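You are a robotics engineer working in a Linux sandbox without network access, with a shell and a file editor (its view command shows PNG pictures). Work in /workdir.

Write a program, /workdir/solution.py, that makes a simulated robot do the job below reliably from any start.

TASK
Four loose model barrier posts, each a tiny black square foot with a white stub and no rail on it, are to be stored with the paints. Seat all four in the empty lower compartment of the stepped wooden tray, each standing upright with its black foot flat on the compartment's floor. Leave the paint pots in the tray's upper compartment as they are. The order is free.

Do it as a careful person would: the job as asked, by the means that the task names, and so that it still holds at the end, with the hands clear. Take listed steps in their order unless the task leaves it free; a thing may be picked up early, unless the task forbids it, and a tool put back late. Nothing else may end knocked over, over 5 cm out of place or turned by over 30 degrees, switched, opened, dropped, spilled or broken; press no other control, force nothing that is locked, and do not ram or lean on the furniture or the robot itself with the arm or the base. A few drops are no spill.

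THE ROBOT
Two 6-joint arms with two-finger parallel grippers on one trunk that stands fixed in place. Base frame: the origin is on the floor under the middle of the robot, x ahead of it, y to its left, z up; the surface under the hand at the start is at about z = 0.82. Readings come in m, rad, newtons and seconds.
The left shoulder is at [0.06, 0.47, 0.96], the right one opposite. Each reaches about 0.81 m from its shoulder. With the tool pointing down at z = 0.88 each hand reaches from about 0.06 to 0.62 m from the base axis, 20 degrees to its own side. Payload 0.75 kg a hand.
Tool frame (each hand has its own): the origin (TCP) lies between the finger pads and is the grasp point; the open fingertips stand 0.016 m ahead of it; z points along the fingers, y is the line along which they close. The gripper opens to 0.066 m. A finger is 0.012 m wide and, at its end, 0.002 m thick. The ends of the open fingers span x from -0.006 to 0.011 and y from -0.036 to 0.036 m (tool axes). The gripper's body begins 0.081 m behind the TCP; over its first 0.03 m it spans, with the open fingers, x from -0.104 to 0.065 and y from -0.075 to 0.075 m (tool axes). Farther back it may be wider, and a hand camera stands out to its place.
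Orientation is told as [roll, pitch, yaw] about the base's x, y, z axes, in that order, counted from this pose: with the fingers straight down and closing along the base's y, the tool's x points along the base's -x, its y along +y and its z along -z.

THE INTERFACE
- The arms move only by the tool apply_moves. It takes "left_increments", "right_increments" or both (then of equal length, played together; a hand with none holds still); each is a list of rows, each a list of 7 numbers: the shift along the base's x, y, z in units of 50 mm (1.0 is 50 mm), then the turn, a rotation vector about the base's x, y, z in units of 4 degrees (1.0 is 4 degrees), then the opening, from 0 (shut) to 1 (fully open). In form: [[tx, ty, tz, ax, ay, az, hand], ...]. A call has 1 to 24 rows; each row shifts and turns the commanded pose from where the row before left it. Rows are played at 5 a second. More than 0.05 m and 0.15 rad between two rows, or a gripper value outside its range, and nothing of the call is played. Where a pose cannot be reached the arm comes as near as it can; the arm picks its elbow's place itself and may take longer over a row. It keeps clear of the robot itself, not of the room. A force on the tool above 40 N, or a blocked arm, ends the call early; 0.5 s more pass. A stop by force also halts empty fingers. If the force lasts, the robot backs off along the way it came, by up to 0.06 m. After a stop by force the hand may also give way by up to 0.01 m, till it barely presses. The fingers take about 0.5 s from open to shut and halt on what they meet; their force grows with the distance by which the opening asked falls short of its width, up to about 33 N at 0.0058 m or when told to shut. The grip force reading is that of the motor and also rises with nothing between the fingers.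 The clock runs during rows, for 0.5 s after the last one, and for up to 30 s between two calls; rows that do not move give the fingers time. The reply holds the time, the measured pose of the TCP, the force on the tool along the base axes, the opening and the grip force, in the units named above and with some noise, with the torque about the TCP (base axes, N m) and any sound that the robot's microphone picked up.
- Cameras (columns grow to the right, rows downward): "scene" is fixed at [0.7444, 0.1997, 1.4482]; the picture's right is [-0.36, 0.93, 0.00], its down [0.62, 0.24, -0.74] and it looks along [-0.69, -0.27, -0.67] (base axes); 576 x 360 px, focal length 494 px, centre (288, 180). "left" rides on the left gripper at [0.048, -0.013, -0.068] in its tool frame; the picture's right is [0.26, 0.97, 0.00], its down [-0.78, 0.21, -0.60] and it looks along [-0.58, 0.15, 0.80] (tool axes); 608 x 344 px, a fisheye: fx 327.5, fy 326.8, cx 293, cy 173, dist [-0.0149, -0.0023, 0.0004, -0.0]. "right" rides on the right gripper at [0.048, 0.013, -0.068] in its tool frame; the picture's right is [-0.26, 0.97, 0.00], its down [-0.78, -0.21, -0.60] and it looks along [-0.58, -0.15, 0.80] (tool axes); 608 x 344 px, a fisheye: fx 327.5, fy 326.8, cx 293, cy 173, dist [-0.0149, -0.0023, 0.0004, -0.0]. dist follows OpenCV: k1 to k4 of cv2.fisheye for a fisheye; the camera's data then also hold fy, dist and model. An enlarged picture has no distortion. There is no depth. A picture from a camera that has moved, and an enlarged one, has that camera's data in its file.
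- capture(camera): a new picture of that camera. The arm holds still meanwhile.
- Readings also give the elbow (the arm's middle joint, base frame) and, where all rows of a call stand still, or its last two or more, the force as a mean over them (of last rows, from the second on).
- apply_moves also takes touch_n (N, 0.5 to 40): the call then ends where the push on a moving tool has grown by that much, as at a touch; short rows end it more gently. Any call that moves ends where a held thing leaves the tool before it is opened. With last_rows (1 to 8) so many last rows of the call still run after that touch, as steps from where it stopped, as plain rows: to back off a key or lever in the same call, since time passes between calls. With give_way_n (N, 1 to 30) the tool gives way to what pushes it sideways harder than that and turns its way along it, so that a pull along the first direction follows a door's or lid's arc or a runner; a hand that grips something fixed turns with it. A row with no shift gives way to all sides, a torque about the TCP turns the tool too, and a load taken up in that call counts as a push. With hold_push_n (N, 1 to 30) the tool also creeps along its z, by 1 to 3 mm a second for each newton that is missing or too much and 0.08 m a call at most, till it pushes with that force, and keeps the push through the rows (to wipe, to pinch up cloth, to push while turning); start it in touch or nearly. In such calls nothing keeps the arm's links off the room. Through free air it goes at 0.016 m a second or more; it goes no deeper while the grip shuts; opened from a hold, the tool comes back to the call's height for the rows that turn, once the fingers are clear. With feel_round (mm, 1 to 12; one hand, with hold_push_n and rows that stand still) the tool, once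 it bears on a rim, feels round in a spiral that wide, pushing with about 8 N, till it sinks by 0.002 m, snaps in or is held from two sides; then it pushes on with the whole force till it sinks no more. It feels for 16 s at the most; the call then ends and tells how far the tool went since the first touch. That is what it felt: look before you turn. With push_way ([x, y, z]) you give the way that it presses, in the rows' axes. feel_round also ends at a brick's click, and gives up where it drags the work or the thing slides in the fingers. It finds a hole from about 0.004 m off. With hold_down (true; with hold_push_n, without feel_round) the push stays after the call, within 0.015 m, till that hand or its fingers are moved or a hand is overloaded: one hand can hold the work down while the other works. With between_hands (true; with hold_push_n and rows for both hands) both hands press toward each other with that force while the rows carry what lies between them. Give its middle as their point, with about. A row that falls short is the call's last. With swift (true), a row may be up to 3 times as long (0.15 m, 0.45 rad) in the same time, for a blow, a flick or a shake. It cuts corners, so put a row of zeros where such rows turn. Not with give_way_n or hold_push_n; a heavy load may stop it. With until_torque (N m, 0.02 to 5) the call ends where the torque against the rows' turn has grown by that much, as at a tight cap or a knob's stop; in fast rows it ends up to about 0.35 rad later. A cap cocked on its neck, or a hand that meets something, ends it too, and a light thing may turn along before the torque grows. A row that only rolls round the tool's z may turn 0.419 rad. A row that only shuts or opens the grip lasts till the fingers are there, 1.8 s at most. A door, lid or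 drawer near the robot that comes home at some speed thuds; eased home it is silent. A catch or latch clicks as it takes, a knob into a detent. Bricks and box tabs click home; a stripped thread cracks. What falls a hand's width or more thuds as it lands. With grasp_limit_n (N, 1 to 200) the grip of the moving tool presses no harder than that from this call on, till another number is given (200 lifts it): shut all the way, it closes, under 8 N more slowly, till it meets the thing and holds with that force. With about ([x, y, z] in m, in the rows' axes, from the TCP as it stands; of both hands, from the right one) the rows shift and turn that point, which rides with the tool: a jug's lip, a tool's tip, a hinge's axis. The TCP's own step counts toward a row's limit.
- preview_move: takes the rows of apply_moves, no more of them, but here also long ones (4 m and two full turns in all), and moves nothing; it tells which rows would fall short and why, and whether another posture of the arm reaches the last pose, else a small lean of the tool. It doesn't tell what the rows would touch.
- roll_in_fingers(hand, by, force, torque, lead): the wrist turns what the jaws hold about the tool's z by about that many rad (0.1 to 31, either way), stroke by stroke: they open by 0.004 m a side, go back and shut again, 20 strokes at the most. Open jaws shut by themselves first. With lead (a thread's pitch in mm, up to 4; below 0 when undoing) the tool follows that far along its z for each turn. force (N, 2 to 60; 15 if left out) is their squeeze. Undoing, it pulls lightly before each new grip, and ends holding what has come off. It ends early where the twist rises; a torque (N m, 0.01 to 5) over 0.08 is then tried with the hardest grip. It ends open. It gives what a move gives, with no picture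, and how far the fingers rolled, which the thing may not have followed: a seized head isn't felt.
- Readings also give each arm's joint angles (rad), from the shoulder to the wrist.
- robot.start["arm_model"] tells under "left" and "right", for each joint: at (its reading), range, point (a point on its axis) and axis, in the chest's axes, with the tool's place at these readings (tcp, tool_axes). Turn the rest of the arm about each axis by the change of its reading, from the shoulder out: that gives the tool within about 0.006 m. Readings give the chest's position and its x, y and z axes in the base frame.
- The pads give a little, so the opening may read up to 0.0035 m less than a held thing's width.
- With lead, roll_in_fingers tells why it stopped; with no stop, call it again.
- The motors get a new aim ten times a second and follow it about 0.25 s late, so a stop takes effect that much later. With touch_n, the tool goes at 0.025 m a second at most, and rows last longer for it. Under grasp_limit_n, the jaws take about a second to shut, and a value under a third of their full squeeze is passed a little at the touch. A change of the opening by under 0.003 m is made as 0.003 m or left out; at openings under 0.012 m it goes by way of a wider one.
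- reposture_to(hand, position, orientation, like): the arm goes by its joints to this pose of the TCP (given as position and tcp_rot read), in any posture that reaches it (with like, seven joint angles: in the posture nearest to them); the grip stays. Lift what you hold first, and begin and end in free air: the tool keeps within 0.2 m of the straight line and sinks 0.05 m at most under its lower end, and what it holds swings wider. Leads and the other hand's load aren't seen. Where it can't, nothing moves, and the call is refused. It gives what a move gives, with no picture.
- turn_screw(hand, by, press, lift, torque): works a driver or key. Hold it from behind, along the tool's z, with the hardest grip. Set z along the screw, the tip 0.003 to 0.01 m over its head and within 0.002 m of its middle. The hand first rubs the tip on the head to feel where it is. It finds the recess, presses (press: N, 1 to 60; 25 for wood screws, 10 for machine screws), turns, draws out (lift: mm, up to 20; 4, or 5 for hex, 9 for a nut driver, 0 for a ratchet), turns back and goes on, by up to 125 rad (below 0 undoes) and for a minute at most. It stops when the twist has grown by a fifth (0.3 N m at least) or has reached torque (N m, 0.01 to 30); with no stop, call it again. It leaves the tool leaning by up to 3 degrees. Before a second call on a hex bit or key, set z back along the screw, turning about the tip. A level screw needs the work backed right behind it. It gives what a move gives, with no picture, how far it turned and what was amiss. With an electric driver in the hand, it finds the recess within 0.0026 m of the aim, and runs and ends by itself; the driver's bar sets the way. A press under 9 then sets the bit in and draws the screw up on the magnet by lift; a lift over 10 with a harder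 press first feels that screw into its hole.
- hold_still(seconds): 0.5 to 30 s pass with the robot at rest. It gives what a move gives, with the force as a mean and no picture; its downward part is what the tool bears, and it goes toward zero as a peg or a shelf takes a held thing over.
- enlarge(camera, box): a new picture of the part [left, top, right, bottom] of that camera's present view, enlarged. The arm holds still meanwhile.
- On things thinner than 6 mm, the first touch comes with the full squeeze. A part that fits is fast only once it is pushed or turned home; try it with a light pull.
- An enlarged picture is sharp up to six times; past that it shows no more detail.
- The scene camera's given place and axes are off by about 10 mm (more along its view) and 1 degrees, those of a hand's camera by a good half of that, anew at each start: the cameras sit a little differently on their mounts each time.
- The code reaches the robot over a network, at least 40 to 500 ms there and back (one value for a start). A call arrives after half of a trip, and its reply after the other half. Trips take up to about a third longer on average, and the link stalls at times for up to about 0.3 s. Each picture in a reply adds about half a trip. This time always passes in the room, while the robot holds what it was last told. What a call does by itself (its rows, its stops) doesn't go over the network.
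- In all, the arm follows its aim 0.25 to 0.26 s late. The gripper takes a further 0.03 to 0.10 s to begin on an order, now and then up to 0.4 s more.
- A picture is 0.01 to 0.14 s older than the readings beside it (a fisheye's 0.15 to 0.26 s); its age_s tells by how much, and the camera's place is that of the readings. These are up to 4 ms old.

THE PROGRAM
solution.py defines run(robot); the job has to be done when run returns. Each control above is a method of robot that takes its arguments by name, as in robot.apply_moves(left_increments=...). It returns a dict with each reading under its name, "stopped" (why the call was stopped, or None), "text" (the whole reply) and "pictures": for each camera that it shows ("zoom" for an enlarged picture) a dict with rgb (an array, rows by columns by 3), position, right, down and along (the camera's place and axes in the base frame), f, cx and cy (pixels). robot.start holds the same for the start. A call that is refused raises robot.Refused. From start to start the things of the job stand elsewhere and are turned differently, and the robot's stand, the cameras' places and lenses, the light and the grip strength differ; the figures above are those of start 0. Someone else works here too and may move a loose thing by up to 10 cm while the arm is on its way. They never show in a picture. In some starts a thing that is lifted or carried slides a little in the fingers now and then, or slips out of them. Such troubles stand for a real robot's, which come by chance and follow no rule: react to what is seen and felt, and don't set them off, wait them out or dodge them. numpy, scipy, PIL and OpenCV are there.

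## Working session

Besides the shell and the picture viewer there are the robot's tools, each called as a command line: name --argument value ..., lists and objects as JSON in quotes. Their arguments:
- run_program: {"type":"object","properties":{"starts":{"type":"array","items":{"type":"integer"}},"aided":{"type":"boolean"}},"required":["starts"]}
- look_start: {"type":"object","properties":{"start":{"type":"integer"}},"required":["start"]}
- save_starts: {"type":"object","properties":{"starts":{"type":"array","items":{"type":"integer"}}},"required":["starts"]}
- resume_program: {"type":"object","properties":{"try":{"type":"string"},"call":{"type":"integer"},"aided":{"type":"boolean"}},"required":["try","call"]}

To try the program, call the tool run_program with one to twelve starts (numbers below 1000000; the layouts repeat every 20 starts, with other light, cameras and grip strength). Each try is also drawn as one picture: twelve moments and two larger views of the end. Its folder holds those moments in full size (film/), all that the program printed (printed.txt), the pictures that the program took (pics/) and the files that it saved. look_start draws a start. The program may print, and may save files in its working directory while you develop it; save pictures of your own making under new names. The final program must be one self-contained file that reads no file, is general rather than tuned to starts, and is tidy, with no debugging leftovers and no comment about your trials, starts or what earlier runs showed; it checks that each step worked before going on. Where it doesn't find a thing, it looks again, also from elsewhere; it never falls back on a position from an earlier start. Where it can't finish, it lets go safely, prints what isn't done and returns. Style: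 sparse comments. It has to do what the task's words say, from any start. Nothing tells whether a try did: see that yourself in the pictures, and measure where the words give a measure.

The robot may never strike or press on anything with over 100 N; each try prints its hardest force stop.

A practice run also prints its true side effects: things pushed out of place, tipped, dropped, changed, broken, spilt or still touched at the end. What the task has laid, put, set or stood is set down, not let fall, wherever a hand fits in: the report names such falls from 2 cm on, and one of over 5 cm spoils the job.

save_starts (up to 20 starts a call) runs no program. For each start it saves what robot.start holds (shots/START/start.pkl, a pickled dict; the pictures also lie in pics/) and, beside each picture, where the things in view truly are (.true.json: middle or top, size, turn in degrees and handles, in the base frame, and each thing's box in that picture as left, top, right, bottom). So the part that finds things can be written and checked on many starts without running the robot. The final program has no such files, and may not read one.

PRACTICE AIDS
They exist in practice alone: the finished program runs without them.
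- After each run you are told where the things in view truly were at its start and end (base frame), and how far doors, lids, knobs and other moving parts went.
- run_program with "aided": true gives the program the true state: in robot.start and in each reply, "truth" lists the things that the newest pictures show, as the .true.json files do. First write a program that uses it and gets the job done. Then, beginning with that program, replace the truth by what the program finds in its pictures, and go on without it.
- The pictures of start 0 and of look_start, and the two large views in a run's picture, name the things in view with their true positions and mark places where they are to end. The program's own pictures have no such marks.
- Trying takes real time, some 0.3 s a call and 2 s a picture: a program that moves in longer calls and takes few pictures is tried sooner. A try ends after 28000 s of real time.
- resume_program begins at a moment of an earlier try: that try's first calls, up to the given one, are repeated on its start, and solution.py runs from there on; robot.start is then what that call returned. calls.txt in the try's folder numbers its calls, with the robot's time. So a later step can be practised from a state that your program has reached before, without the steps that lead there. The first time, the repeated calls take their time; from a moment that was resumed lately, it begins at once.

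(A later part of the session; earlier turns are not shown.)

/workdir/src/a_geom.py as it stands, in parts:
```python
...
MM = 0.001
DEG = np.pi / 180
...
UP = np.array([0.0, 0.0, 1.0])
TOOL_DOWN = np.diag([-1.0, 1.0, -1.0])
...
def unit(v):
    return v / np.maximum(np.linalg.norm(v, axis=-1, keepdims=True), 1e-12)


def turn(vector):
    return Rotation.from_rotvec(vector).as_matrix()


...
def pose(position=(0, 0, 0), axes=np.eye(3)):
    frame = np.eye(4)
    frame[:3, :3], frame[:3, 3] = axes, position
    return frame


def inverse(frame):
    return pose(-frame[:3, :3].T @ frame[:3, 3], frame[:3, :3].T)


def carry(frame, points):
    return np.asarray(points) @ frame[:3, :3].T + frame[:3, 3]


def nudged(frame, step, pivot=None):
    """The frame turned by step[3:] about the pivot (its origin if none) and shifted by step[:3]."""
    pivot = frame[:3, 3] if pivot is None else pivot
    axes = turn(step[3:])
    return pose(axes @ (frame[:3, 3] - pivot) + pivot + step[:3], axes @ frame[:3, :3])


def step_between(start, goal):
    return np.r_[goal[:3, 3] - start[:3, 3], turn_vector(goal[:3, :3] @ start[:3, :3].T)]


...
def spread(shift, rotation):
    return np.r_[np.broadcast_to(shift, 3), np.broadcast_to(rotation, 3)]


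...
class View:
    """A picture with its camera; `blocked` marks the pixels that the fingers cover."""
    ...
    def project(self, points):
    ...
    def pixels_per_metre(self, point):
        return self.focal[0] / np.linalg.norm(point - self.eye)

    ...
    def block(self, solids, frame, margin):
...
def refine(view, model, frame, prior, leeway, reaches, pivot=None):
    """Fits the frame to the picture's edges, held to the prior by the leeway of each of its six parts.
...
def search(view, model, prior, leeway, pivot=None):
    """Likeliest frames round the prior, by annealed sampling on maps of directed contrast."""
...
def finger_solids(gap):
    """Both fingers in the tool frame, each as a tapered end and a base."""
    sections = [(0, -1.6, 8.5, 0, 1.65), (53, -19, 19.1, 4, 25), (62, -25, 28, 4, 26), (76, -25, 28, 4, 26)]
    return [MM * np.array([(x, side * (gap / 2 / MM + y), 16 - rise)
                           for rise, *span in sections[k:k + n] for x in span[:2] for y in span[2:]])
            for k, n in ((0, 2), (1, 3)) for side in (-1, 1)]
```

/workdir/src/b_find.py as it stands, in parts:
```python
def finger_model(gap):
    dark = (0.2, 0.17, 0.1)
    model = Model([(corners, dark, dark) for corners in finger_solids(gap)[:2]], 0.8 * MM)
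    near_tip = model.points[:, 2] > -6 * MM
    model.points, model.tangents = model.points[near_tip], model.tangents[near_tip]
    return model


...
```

```bash
cd /workdir; cat > src/c_arm.py <<'E'


# ---------------------------------------------------------------- arms

class Trouble(Exception):
    """A step did not work out."""


def tool_pose(position, yaw=0.0, lean=0.0):
    """Fingers down, turned by yaw, their tips swung ahead by lean."""
    return pose(position, turn(UP * yaw) @ turn([0, -lean, 0]) @ TOOL_DOWN)


def raised(frame, height):
    return pose(UP * height) @ frame


def line_of(start, goal, stride):
    step = step_between(start, goal)
    count = int(max(1, np.ceil(np.linalg.norm(step[:3]) / stride), np.ceil(np.linalg.norm(step[3:]) / (4 * stride))))
    return [nudged(start, step * k / count) for k in range(1, count + 1)]


class Arm:
    JOINTS = [0, 1, 3, 4, 5, 6]
    PLAY = np.array([3.0, 18.0, 8.0, 3.0, 4.0, 3.0]) * 1e-3  # how far each joint trails its command
    OPEN = 0.066
    FRAME = np.array([608, 344])

    def __init__(self, robot, name):
        self.robot, self.name = robot, name
        self.side = 1 if name == "left" else -1
        model = robot.start["arm_model"][name]
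        chest = pose(robot.start["chest position"], np.array(robot.start["chest axes"]).T)
        self.home, self.limits = (np.array(model[key])[self.JOINTS] for key in ("at", "range"))
        self.points = carry(chest, np.array(model["point"])[self.JOINTS])
        self.axes = unit(np.array(model["axis"])[self.JOINTS]) @ chest[:3, :3].T
        self.rest = chest @ pose(model["tcp"], Rotation.from_matrix(np.array(model["tool_axes"]).T).as_matrix())
        self.lead = np.zeros(6)
        self.opening = 1.0
        self.read(robot.start)
        self.lens = View(robot.start["pictures"][name])
        self.mount = inverse(self.tool) @ pose(self.lens.eye, self.lens.axes.T)
        self.mount_error = np.eye(4)

    def read(self, reply):
        axes = Rotation.from_euler("xyz", reply[self.name + "_tcp_rot"]).as_matrix() @ TOOL_DOWN
        self.tool = pose(reply[self.name + "_position"], axes)
        self.gap = reply[self.name + "_finger_gap"]
        self.joints = np.array(reply[self.name + "_joint angles"])[self.JOINTS]

    def forward(self, joints):
        """Tool pose, Jacobian and the points on the joints' axes."""
        frame, axes, points = np.eye(4), [], []
        for axis, point, rotation in zip(self.axes, self.points, turn(self.axes * (joints - self.home)[:, None])):
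            axes.append(frame[:3, :3] @ axis)
            points.append(carry(frame, point))
            frame = frame @ pose(point - rotation @ point, rotation)
        frame = frame @ self.rest
        return frame, np.c_[np.cross(axes, frame[:3, 3] - np.array(points)), axes].T, points

    def solve(self, goal, joints):
        for _ in range(40):
            frame, jacobian, _ = self.forward(joints)
            error = step_between(frame, goal)
            if np.abs(error).max() < 1e-5:
                return joints
            change = np.linalg.solve(jacobian.T @ jacobian + 1e-5 * np.eye(6), jacobian.T @ error)
            joints = joints + change * min(1, 0.4 / np.abs(change).max())
        return None

    def play(self, rows, **options):
        """Plays rows of (shift, turn); the opening asked for goes with each."""
        for first in range(0, len(rows), 24):
            batch = [[*map(float, np.r_[row[:3] / 0.05, row[3:] / (4 * DEG)]), self.opening]
                     for row in rows[first:first + 24]]
            reply = self.robot.apply_moves(**{self.name + "_increments": batch}, **options)
            self.read(reply)
            if reply["stopped"]:
                self.lead[:] = 0
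                raise Trouble(f"the {self.name} arm was stopped: {reply['stopped']}")

    def move(self, *goals, stride=0.025):
        """Straight lines through the goals, with each joint's friction taken up as it reverses."""
        joints, lead = self.solve(self.tool, self.joints), self.lead
        if joints is None:
            joints = self.joints
        command, rows, last = self.forward(joints + lead)[0], [], self.tool
        for goal in goals:
            for waypoint in line_of(last, goal, stride):
                following = self.solve(waypoint, joints)
                if following is None:
                    raise Trouble(f"the {self.name} arm cannot reach")
                lead = np.clip(lead + 20 * (following - joints), -self.PLAY, self.PLAY)
                joints, aim = following, self.forward(following + lead)[0]
                rows.append(step_between(command, aim))
                command = aim
            last = goal
        parts = [int(np.ceil(max(np.linalg.norm(row[:3]) / 0.045, np.linalg.norm(row[3:]) / 0.14, 1))) for row in rows]
        self.play([row / n for row, n in zip(rows, parts) for _ in range(n)] + [np.zeros(6)])
        reached = self.solve(self.tool, self.joints)
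        self.lead = lead if reached is None else np.clip(joints + lead - reached, -self.PLAY, self.PLAY)

    def settle(self, goal, within=0.8 * MM, stride=0.012):
        for _ in range(4):
            self.move(goal, stride=stride)
            error = step_between(self.tool, goal)
            if np.linalg.norm(error[:3]) < within and np.linalg.norm(error[3:]) < 1.2 * DEG:
                break

    def set_gap(self, gap, **options):
        self.opening = float(np.clip(gap / self.OPEN, 0, 1))
        self.play([np.zeros(6)] * 2, **options)

    def look(self, point=None, radius=0.03, masked=True):
        """The whole picture, or an enlargement round a point, in the frame of the arm's readings."""
        if point is None:
            picture = self.robot.capture(camera=self.name)["pictures"][self.name]
        else:
            camera = self.tool @ self.mount_error @ self.mount
            self.lens.eye, self.lens.axes = camera[:3, 3], camera[:3, :3].T
            half = np.clip(radius * self.lens.pixels_per_metre(point), 40, 165)
            middle = np.clip(self.lens.project(point), half, self.FRAME - half)
            box = [int(v) for v in np.r_[middle - half, middle + half]]
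            picture = self.robot.enlarge(camera=self.name, box=box)["pictures"]["zoom"]
        view = View(picture)
        self.tool = pose(view.eye, view.axes.T) @ inverse(self.mount)
        camera = self.tool @ self.mount_error @ self.mount
        view.eye, view.axes = camera[:3, 3], camera[:3, :3].T
        if masked:
            view.block(finger_solids(self.gap), self.tool, 0.008)
        return view

    def calibrate(self):
        """Finds where the camera really sits from the open fingertips in its picture."""
        view = self.look(carry(self.tool, TIP), 0.046, masked=False)
        fingers, leeway, tip = finger_model(self.gap), spread(5 * MM, 0.4 * DEG), carry(self.tool, TIP)
        fits = [refine(view, fingers, start, self.tool, leeway, (12, 8, 5, 3, 3), tip)
                for start in search(view, fingers, self.tool, leeway, tip)]
        seen, share, _ = max(fits, key=lambda fit: fit[1], default=(None, 0, 0))
        print("calib", self.name, round(share, 2), None if seen is None else step_between(np.eye(4), inverse(seen) @ self.tool) * 1e3)  # DEBUG
        if share > 0.7:
            self.mount_error = inverse(seen) @ self.tool @ self.mount_error
        return share > 0.7


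TIP = np.array([3.5, 0, 16]) * MM
E
cat > e4.py <<'E'

import pickle
def run(robot):
    np.set_printoptions(precision=2,suppress=True,linewidth=200)
    arms=[Arm(robot,n) for n in('left','right')]
    log=[];mv=[]
    def keep(a,v,tag): 
        log.append(dict(tag=tag,name=a.name if a else 'scene',pic=dict(rgb=v.rgb.astype(np.uint8),position=v.eye,right=v.axes[0],down=v.axes[1],along=v.axes[2],f=v.focal[0],fy=v.focal[1],cx=v.centre[0]+.5,cy=v.centre[1]+.5,dist=v.dist,model='fisheye' if v.dist is not None else ''),tool=a.tool if a else None,gap=a.gap if a else None,joints=a.joints if a else None))
    for a in arms: a.move(tool_pose([0.2,0.33*a.side,1.06],0,-12*DEG))
    keep(None,View(robot.capture(camera='scene')['pictures']['scene']),'scene')
    for a in arms:
        for k,(p,yaw,lean) in enumerate([([0.24,0.24,1.04],-10,-14),([0.24,0.08,1.04],-10,-14)]):
            g=tool_pose(np.array(p)*[1,a.side,1],yaw*DEG*a.side,lean*DEG); a.move(g)
            print(a.name,step_between(a.tool,g)*1e3,a.lead*1e3)
            if k==0: a.calibrate()
            keep(a,a.look(),'survey%d'%k)
        rng=np.random.default_rng(0); g0=tool_pose([0.33,0.08*a.side,0.97],0,15*DEG); a.move(g0); E=[]
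        for i in range(12):
            g=nudged(g0,rng.normal(size=6)*spread(0.003,0.02)); q0=a.solve(a.tool,a.joints); l0=a.lead.copy(); a.move(g); q1=a.solve(a.tool,a.joints)
            mv.append((a.name,q0,l0,a.solve(g,q0),q1)); E.append(step_between(a.tool,g)*1e3)
        print('rms',np.sqrt(np.mean(np.square(E),0)))
        a.move(tool_pose([0.2,0.33*a.side,1.06],0,-12*DEG))
    pickle.dump((log,mv),open('log.pkl','wb'))
E
cat src/a_geom.py src/b_find.py src/c_arm.py e4.py > solution.py
```

```text
(no output)
```

run_program --starts '[12,19]' --aided true

```text
start 12: the program ran to its end; ended at 53 s after 41 calls; force stops 0; side effects: none; picture: runs/007_start12/film.png
truly, at the start (base frame, m): barrier post middle [0.332, 0.145, 0.829], turned -62.0 degrees; paint rack front row top [0.374, -0.05, 0.824], turned -90.0 degrees; barrier post middle [0.203, -0.081, 0.829], turned 47.0 degrees; barrier post middle [0.309, -0.065, 0.829], turned -117.0 degrees; barrier post middle [0.294, -0.272, 0.829], turned -172.0 degrees; yellow ochre pot lid middle [0.428, 0.054, 0.908], turned -100.0 degrees; red oxide pot lid middle [0.428, 0.002, 0.908], turned -93.0 degrees; dusty sand pot lid middle [0.428, -0.154, 0.908], turned -102.0 degrees; slate blue pot lid middle [0.428, -0.102, 0.908], turned -79.0 degrees; moss green pot lid middle [0.428, -0.05, 0.908], turned -86.0 degrees; yellow ochre paint pot middle [0.427, 0.054, 0.885], turned -100.0 degrees; red oxide paint pot middle [0.427, 0.002, 0.885], turned -93.0 degrees; dusty sand paint pot middle [0.427, -0.154, 0.885], turned -102.0 degrees; slate blue paint pot middle [0.427, -0.102, 0.885], turned -79.0 degrees; moss green paint pot middle [0.427, -0.05, 0.885], turned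 -86.0 degrees; paint rack middle [0.4, -0.05, 0.852], turned -90.0 degrees
truly, at the end (base frame, m): barrier post middle [0.332, 0.145, 0.829], turned -62.0 degrees; paint rack front row top [0.374, -0.05, 0.824], turned -90.0 degrees; barrier post middle [0.203, -0.081, 0.829], turned 47.0 degrees; barrier post middle [0.309, -0.065, 0.829], turned -117.0 degrees; barrier post middle [0.294, -0.272, 0.829], turned -172.0 degrees; diorama base board middle [0.31, 0.43, 0.824], turned -90.0 degrees; dusty sand pot lid middle [0.428, -0.154, 0.908], turned -102.0 degrees; dusty sand paint pot middle [0.427, -0.154, 0.885], turned -102.0 degrees; slate blue pot lid middle [0.428, -0.102, 0.908], turned -79.0 degrees; slate blue paint pot middle [0.427, -0.102, 0.885], turned -79.0 degrees; ruler middle [0.48, 0.43, 0.821], turned -90.0 degrees; moss green pot lid middle [0.428, -0.05, 0.908], turned -86.0 degrees; yellow ochre pot lid middle [0.428, 0.054, 0.908], turned -100.0 degrees; moss green paint pot middle [0.427, -0.05, 0.885], turned -86.0 degrees; yellow ochre paint pot middle [0.427, 0.054, 0.885], turned -100.0 degrees; paint rack middle [0.4, -0.05, 0.852], turned -90.0 degrees
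left [  1.2   -0.9    0.9   -2.16 -12.47  -5.53] [ 3.   16.41 -8.   -3.   -4.   -3.  ]
calib left 0.86 [ 3.   -0.15  2.8   3.93  0.98 -6.12]
left [ 1.    0.7   4.7  -6.28 -7.68  2.7 ] [ 1.67 10.84 -8.   -0.21  4.    3.  ]
rms [0.83 1.01 1.39 3.71 2.04 2.3 ]
right [ 0.9   0.8   1.5  -3.19 -4.27  1.51] [ 3.   18.   -8.   -1.84  0.93 -0.2 ]
calib right 0.99 [-0.66  5.74 -4.15 -1.51  1.65  2.83]
right [ 1.4   0.1   4.4   3.15 -1.13  0.8 ] [ 0.26 18.   -8.    3.    4.    1.86]
rms [0.72 0.81 1.63 6.51 4.82 3.34]

start 19: the program ran to its end; ended at 52 s after 41 calls; force stops 0; side effects: none; picture: runs/007_start19/film.png
truly, at the start (base frame, m): barrier post middle [0.39, -0.045, 0.829], turned 80.0 degrees; paint rack front row top [0.474, -0.05, 0.824], turned -90.0 degrees; barrier post middle [0.414, -0.104, 0.829], turned -158.0 degrees; barrier post middle [0.435, -0.218, 0.829], turned -11.0 degrees; barrier post middle [0.3, -0.205, 0.829], turned 105.0 degrees; yellow ochre pot lid middle [0.528, 0.054, 0.908], turned -100.0 degrees; red oxide pot lid middle [0.528, 0.002, 0.908], turned -93.0 degrees; yellow ochre paint pot middle [0.528, 0.054, 0.885], turned -100.0 degrees; moss green pot lid middle [0.527, -0.05, 0.908], turned -86.0 degrees; red oxide paint pot middle [0.528, 0.002, 0.885], turned -93.0 degrees; moss green paint pot middle [0.527, -0.05, 0.885], turned -86.0 degrees; slate blue pot lid middle [0.527, -0.102, 0.908], turned -79.0 degrees; paint rack middle [0.5, -0.05, 0.852], turned -90.0 degrees; slate blue paint pot middle [0.527, -0.102, 0.885], turned -79.0 degrees; dusty sand pot lid middle [0.527, -0.154, 0.908], turned -102.0 degrees; dusty sand paint pot middle [0.527, -0.154, 0.885], turned -102.0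 degrees
truly, at the end (base frame, m): barrier post middle [0.39, -0.045, 0.829], turned 80.0 degrees; paint rack front row top [0.474, -0.05, 0.824], turned -90.0 degrees; barrier post middle [0.414, -0.104, 0.829], turned -158.0 degrees; barrier post middle [0.435, -0.218, 0.829], turned -11.0 degrees; barrier post middle [0.3, -0.205, 0.829], turned 105.0 degrees; diorama base board middle [0.41, 0.43, 0.824], turned -90.0 degrees; dusty sand pot lid middle [0.527, -0.154, 0.908], turned -102.0 degrees; dusty sand paint pot middle [0.527, -0.154, 0.885], turned -102.0 degrees; slate blue pot lid middle [0.527, -0.102, 0.908], turned -79.0 degrees; slate blue paint pot middle [0.527, -0.102, 0.885], turned -79.0 degrees
left [ 1.5  -0.3   0.8   0.77 -6.89 -4.02] [ 3.   18.   -8.   -3.   -3.93 -3.  ]
calib left 0.94 [ 4.98  1.88  2.9   4.63 -1.54 -5.18]
left [ 1.   -0.5   3.1  -0.98 -5.57  0.47] [ 3.   18.   -8.   -0.92  4.    3.  ]
rms [0.58 0.9  2.   6.17 3.4  2.3 ]
right [ 2.1   1.    3.6   5.31 -7.85  0.55] [ 1.73 17.86 -8.    0.72  0.41 -3.  ]
calib right 0.62 [ 0.26  0.19 -6.25  0.81  1.48 -0.66]
right [ 0.5  -0.5   4.7   2.63  1.83 -1.19] [ 0.21 16.67 -8.    3.    4.    3.  ]
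rms [0.67 0.96 1.01 3.76 3.2  3.39]
```

```bash
cd /workdir && ls && wc -l src/* && cat src/a_geom.py
```

```text
cal_fing.py
cal_post.py
cal_scale.py
cal_tray.py
cal_tray2.py
caltool.py
e1.py
e2.py
e3.py
e4.py
mont.py
pics
runs
shots
solution.py
src
start0
t_find.py
vis.py
xlib.py
  310 src/a_geom.py
  155 src/b_find.py
  147 src/c_arm.py
  612 total
"""Stands four model barrier posts in the lower compartment of the paint tray.

The hand cameras fit solid models of the fingers, a post and the tray to their pictures, so
every fine move is measured between the fingertips and the thing itself.
"""
import itertools

import cv2
import numpy as np
from scipy.ndimage import maximum_filter
from scipy.spatial import ConvexHull
from scipy.spatial.transform import Rotation

MM = 0.001
DEG = np.pi / 180
TABLE_Z = 0.82
UP = np.array([0.0, 0.0, 1.0])
TOOL_DOWN = np.diag([-1.0, 1.0, -1.0])


# ---------------------------------------------------------------- poses

def unit(v):
    return v / np.maximum(np.linalg.norm(v, axis=-1, keepdims=True), 1e-12)


def turn(vector):
    return Rotation.from_rotvec(vector).as_matrix()


def turn_vector(matrix):
    return Rotation.from_matrix(matrix).as_rotvec()


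def pose(position=(0, 0, 0), axes=np.eye(3)):
    frame = np.eye(4)
    frame[:3, :3], frame[:3, 3] = axes, position
    return frame


def inverse(frame):
    return pose(-frame[:3, :3].T @ frame[:3, 3], frame[:3, :3].T)


def carry(frame, points):
    return np.asarray(points) @ frame[:3, :3].T + frame[:3, 3]


def nudged(frame, step, pivot=None):
    """The frame turned by step[3:] about the pivot (its origin if none) and shifted by step[:3]."""
    pivot = frame[:3, 3] if pivot is None else pivot
    axes = turn(step[3:])
    return pose(axes @ (frame[:3, 3] - pivot) + pivot + step[:3], axes @ frame[:3, :3])


def step_between(start, goal):
    return np.r_[goal[:3, 3] - start[:3, 3], turn_vector(goal[:3, :3] @ start[:3, :3].T)]


def heading(frame):
    return np.arctan2(frame[1, 0], frame[0, 0])


def tilt(frame, up=UP):
    return np.arccos(np.clip(frame[:3, 2] @ up, -1, 1))


def spread(shift, rotation):
    return np.r_[np.broadcast_to(shift, 3), np.broadcast_to(rotation, 3)]


# ---------------------------------------------------------------- pictures

class View:
    """A picture with its camera; `blocked` marks the pixels that the fingers cover."""

    def __init__(self, picture):
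        self.rgb = np.asarray(picture["rgb"], np.float32)
        self.eye = np.array(picture["position"], float)
        axes = np.array([picture["right"], picture["down"], picture["along"]], float)
        self.axes = Rotation.from_matrix(axes).as_matrix()
        self.focal = np.array([picture["f"], picture.get("fy", picture["f"])], float)
        self.centre = np.array([picture["cx"], picture["cy"]], float) - 0.5
        self.dist = np.array(picture["dist"], float) if picture.get("model") == "fisheye" else None
        self.size = np.array(self.rgb.shape[1::-1])
        self.blocked = np.zeros(self.rgb.shape[:2], bool)

    def _stretch(self, angle):
        return 1 + sum(k * angle ** (2 * i + 2) for i, k in enumerate(self.dist))

    def project(self, points):
        local = (np.asarray(points) - self.eye) @ self.axes.T
        if self.dist is None:
            scale = 1 / np.maximum(local[..., 2], 1e-4)
        else:
            radius = np.maximum(np.hypot(local[..., 0], local[..., 1]), 1e-9)
            angle = np.arctan2(radius, local[..., 2])
            scale = angle * self._stretch(angle) / radius
        return local[..., :2] * scale[..., None] * self.focal + self.centre

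    def rays(self, pixels):
        flat = (np.asarray(pixels, float) - self.centre) / self.focal
        ahead = np.ones(flat.shape[:-1] + (1,))
        if self.dist is not None:
            angle = radius = np.maximum(np.linalg.norm(flat, axis=-1, keepdims=True), 1e-9)
            for _ in range(4):
                angle = radius / self._stretch(angle)
            flat, ahead = flat / radius * np.sin(angle), np.cos(angle)
        return unit(np.concatenate([flat, ahead], -1)) @ self.axes

    def on_level(self, pixels, z):
        rays = self.rays(pixels)
        return self.eye + rays * ((z - self.eye[2]) / np.minimum(rays[..., 2:], -1e-3))

    def shows(self, pixels, margin=1):
        inside = np.all((pixels >= margin) & (pixels <= self.size - 1 - margin), -1)
        index = np.clip(np.round(pixels), 0, self.size - 1).astype(int)
        return inside & ~self.blocked[index[..., 1], index[..., 0]]

    def pixels_per_metre(self, point):
        return self.focal[0] / np.linalg.norm(point - self.eye)

    def blurred(self, sigma):
        return cv2.GaussianBlur(self.rgb, (0, 0), sigma) if sigma > 0.3 else self.rgb

    def block(self, solids, frame, margin):
        mask = self.blocked.astype(np.uint8)
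        for corners in solids:
            pairs = np.array(list(itertools.combinations(carry(frame, corners), 2)))
            points = np.concatenate([pairs[:, 0] * k + pairs[:, 1] * (1 - k) for k in (0, 0.5, 1)])
            pixels = np.clip(self.project(points), -20000, 20000).astype(np.int32)
            outline = cv2.convexHull(pixels)
            cv2.fillConvexPoly(mask, outline, 1)
            cv2.polylines(mask, [outline], True, 1, max(1, int(2 * margin * self.focal[0])))
        self.blocked = mask > 0


def sample(image, pixels):
    pixels = np.asarray(pixels, np.float32)
    return cv2.remap(image, pixels[..., 0], pixels[..., 1], cv2.INTER_LINEAR,
                     borderMode=cv2.BORDER_REPLICATE)


# ---------------------------------------------------------------- solid models

class Model:
    """Convex solids, each (corners, top colour, side colour); colours are relative to the table's."""

    def __init__(self, solids, spacing):
        self.corners = np.concatenate([solid[0] for solid in solids])
        self.solids, points, tangents = [], [], []
        for corners, top, side in solids:
            hull = ConvexHull(corners)
            planes = np.unique(np.round(hull.equations, 7), axis=0)
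            self.solids.append((planes, np.where(planes[:, 2:3] > 0.8, top, side)))
            for face, others in enumerate(hull.neighbors):
                for k, other in enumerate(others):
                    if other < face or hull.equations[face, :3] @ hull.equations[other, :3] > 0.9999:
                        continue
                    a, b = corners[np.delete(hull.simplices[face], k)]
                    count = max(1, int(round(np.linalg.norm(b - a) / spacing)))
                    points.append(a + np.outer((np.arange(count) + 0.5) / count, b - a))
                    tangents.append(np.tile(unit(b - a), (count, 1)))
        self.points, self.tangents = np.concatenate(points), np.concatenate(tangents)

    def cast(self, frame, eye, rays):
        """Depth and colour that each ray meets."""
        origin, rays = carry(inverse(frame), eye), rays @ frame[:3, :3]
        depth, colour = np.full(len(rays), np.inf), np.ones((len(rays), 3))
        for planes, colours in self.solids:
            slope = rays @ planes[:, :3].T
            reach = -(planes[:, :3] @ origin + planes[:, 3]) / np.where(slope == 0, 1e-12, slope)
            entries = np.where(slope < 0, reach, -np.inf)
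            entry = entries.max(1)
            hit = (entry < np.where(slope >= 0, reach, np.inf).min(1)) & (entry > 0) & (entry < depth)
            depth[hit], colour[hit] = entry[hit], colours[entries[hit].argmax(1)]
        return depth, colour

    def edges(self, view, frame):
        """Visible edge points, their directions, and the change of colour across each."""
        pixels, normals = edge_pixels(view, frame, self.points, self.tangents)
        keep = np.flatnonzero(view.shows(pixels, 3))
        lines = carry(frame, self.points[keep]) - view.eye
        keep = keep[self.cast(frame, view.eye, unit(lines))[0] > np.linalg.norm(lines, axis=1) - 0.2 * MM]
        aside = normals[keep] * 0.15 * MM * view.pixels_per_metre(frame[:3, 3])
        before, after = (self.cast(frame, view.eye, view.rays(pixels[keep] + s * aside))[1] for s in (-1, 1))
        change = np.nan_to_num(after - before)
        marked = np.linalg.norm(change, axis=1) > 0.15
        return self.points[keep[marked]], self.tangents[keep[marked]], change[marked]


def edge_pixels(view, frame, points, tangents):
    pixels = view.project(carry(frame, points))
    along = unit(view.project(carry(frame, points + 1e-5 * tangents)) - pixels)
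    return pixels, np.stack([-along[:, 1], along[:, 0]], 1)


def pixel_rates(view, frame, points, pivot):
    """How the points' pixels move with each of the six parts of a nudge."""
    here = view.project(carry(frame, points))
    moved = [view.project(carry(nudged(frame, step, pivot), points)) for step in 1e-5 * np.eye(6)]
    return (np.stack(moved, -1) - here[..., None]) / 1e-5


def edge_offsets(image, pixels, normals, change, reach):
    """Offset along each normal to the likeliest edge of the expected colours, and its relative strength."""
    taps = np.linspace(-reach, reach, 25)
    gap = max(0.8, reach / 6)
    along = normals[:, ::-1] * [1, -1]
    lines = pixels[:, None] + taps[:, None] * normals[:, None]
    ahead, behind = (sum(sample(image, lines + (s * gap * normals + k * 1.5 * along)[:, None])
                         for k in (-1, 0, 1)) / 3 for s in (1, -1))
    response = np.einsum("ntc,nc->nt", ahead - behind, change) / np.sum(change ** 2, 1)[:, None]
    peaks = (response[:, 1:-1] >= response[:, :-2]) & (response[:, 1:-1] > response[:, 2:])
    merit = np.where(peaks, np.maximum(response[:, 1:-1], 0), 0) * np.exp(-(taps[1:-1] / reach) ** 2)
    best, rows = merit.argmax(1) + 1, np.arange(len(pixels))
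    left, top, right = (response[rows, best + k] for k in (-1, 0, 1))
    fraction = np.clip(0.5 * (left - right) / np.minimum(left - 2 * top + right, -1e-9), -0.5, 0.5)
    return taps[best] + fraction * (taps[1] - taps[0]), np.where(merit.max(1) > 0, top, 0)


def table_colour(view):
    pixels = view.rgb[::4, ::4][~view.blocked[::4, ::4]].reshape(-1, 3)
    warm = pixels[(pixels[:, 0] > 1.2 * pixels[:, 2]) & (pixels[:, 0] > 70)]
    return np.median(warm, 0) if len(warm) > 20 else np.array([180.0, 150.0, 110.0], np.float32)


def refine(view, model, frame, prior, leeway, reaches, pivot=None):
    """Fits the frame to the picture's edges, held to the prior by the leeway of each of its six parts.

    Returns the frame, the share of the expected edges that were found, and their number.
    """
    light = table_colour(view)
    share, found = 0.0, 0
    for reach in reaches:
        points, tangents, change = model.edges(view, frame)
        if len(points) < 12:
            return frame, 0.0, 0
        pixels, normals = edge_pixels(view, frame, points, tangents)
        offsets, strength = edge_offsets(view.blurred(max(0.7, reach / 8)) / light, pixels, normals, change, reach)
        rates = np.einsum("nk,nkj->nj", normals, pixel_rates(view, frame, points, pivot))
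        trust = np.clip(strength / 0.25, 0, 1) ** 2
        drift = step_between(prior, frame)
        if pivot is not None:
            drift[:3] = carry(frame @ inverse(prior), pivot) - pivot
        step = np.zeros(6)
        for width in reach * np.array([1.0, 0.5, 0.3, 0.2, 0.2]):
            weighted = rates.T * trust / (1 + ((offsets - rates @ step) / width) ** 2) ** 2 / (3 * width) ** 2
            step = np.linalg.solve(weighted @ rates + np.diag(leeway ** -2.0), weighted @ offsets - drift / leeway ** 2)
        frame = nudged(frame, step, pivot)
        agrees = (strength > 0.1) & (np.abs(offsets - rates @ step) < 0.35 * reach)
        share, found = agrees.mean(), int(agrees.sum())
    return frame, share, found


def block_of(x, y, z):
    return np.array(list(itertools.product(x, y, z)), float) * MM


def frustum(centre, radii, heights, sides):
    angles = (np.arange(sides) + 0.5) * 2 * np.pi / sides
    return MM * np.array([[centre[0] + r * np.cos(a), centre[1] + r * np.sin(a), z]
                          for r, z in zip(radii, heights) for a in angles])


def search(view, model, prior, leeway, pivot=None):
    """Likeliest frames round the prior, by annealed sampling on maps of directed contrast."""
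    points, tangents, change = model.edges(view, prior)
    keep = np.flatnonzero(np.abs(change[:, 1:].sum(1)) > 0.25)
    keep = keep[::max(1, len(keep) // 250)]
    if len(keep) < 12:
        return []
    pixels, normals = edge_pixels(view, prior, points[keep], tangents[keep])
    normals = normals * np.sign(change[keep, 1:].sum(1))[:, None]
    bins = np.round(np.arctan2(normals[:, 1], normals[:, 0]) / (np.pi / 8)).astype(int) % 16
    rates = pixel_rates(view, prior, points[keep], pivot) * leeway
    grey = np.log(view.blurred(1.0)[..., 1:].mean(2) + 25)
    gx, gy = (cv2.Sobel(grey, cv2.CV_32F, *order) / 8 for order in ((1, 0), (0, 1)))
    size = np.hypot(gx, gy) + 1e-6
    maps = [np.minimum(size / 0.03, 1) * np.maximum((gx * np.cos(a) + gy * np.sin(a)) / size, 0) ** 12
            for a in np.arange(16) * np.pi / 8]
    random = np.random.default_rng(0)
    scatter = np.sqrt(np.mean(np.sum(rates ** 2, (1, 2))))
    trials = random.normal(size=(12000, 6))
    shaping = np.einsum("nki,nkj->ij", rates, rates) / len(rates)
    for width in np.geomspace(max(3.0, scatter / 4), 1.5, 7):
        kernel = cv2.getStructuringElement(cv2.MORPH_ELLIPSE, (2 * int(width) + 1,) * 2)
        soft = np.array([cv2.GaussianBlur(cv2.dilate(m.astype(np.float32), kernel), (0, 0), width / 2) for m in maps])
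        soft -= soft[:, ~view.blocked].mean(1)[:, None, None]
        soft[:, view.blocked] = 0.1
        soft[:, [0, -1]] = soft[:, :, [0, -1]] = 0.1
        at = np.clip(pixels + (trials @ rates.reshape(-1, 6).T).reshape(len(trials), -1, 2) + 0.5, 0, view.size - 1).astype(np.int32)
        scores = soft[bins, at[..., 1], at[..., 0]].mean(1) - 0.004 * np.sum(trials ** 2, 1)
        best = trials[np.argsort(-scores)[:1500]]
        leaders = []
        while len(best) and len(leaders) < 40:
            leaders.append(best[0])
            best = best[np.einsum("ni,ij,nj->n", best - best[0], shaping, best - best[0]) > width ** 2]
        jitter = np.linalg.cholesky(np.linalg.inv(shaping / (0.5 * width) ** 2 + 4 * np.eye(6)))
        trials = np.repeat(leaders, 100, 0)
        trials = np.r_[leaders, trials + random.normal(size=trials.shape) @ jitter.T]
    return [nudged(prior, leader * leeway, pivot) for leader in leaders[:4]]


def finger_solids(gap):
    """Both fingers in the tool frame, each as a tapered end and a base."""
    sections = [(0, -1.6, 8.5, 0, 1.65), (53, -19, 19.1, 4, 25), (62, -25, 28, 4, 26), (76, -25, 28, 4, 26)]
    return [MM * np.array([(x, side * (gap / 2 / MM + y), 16 - rise)
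                           for rise, *span in sections[k:k + n] for x in span[:2] for y in span[2:]])
            for k, n in ((0, 2), (1, 3)) for side in (-1, 1)]
```

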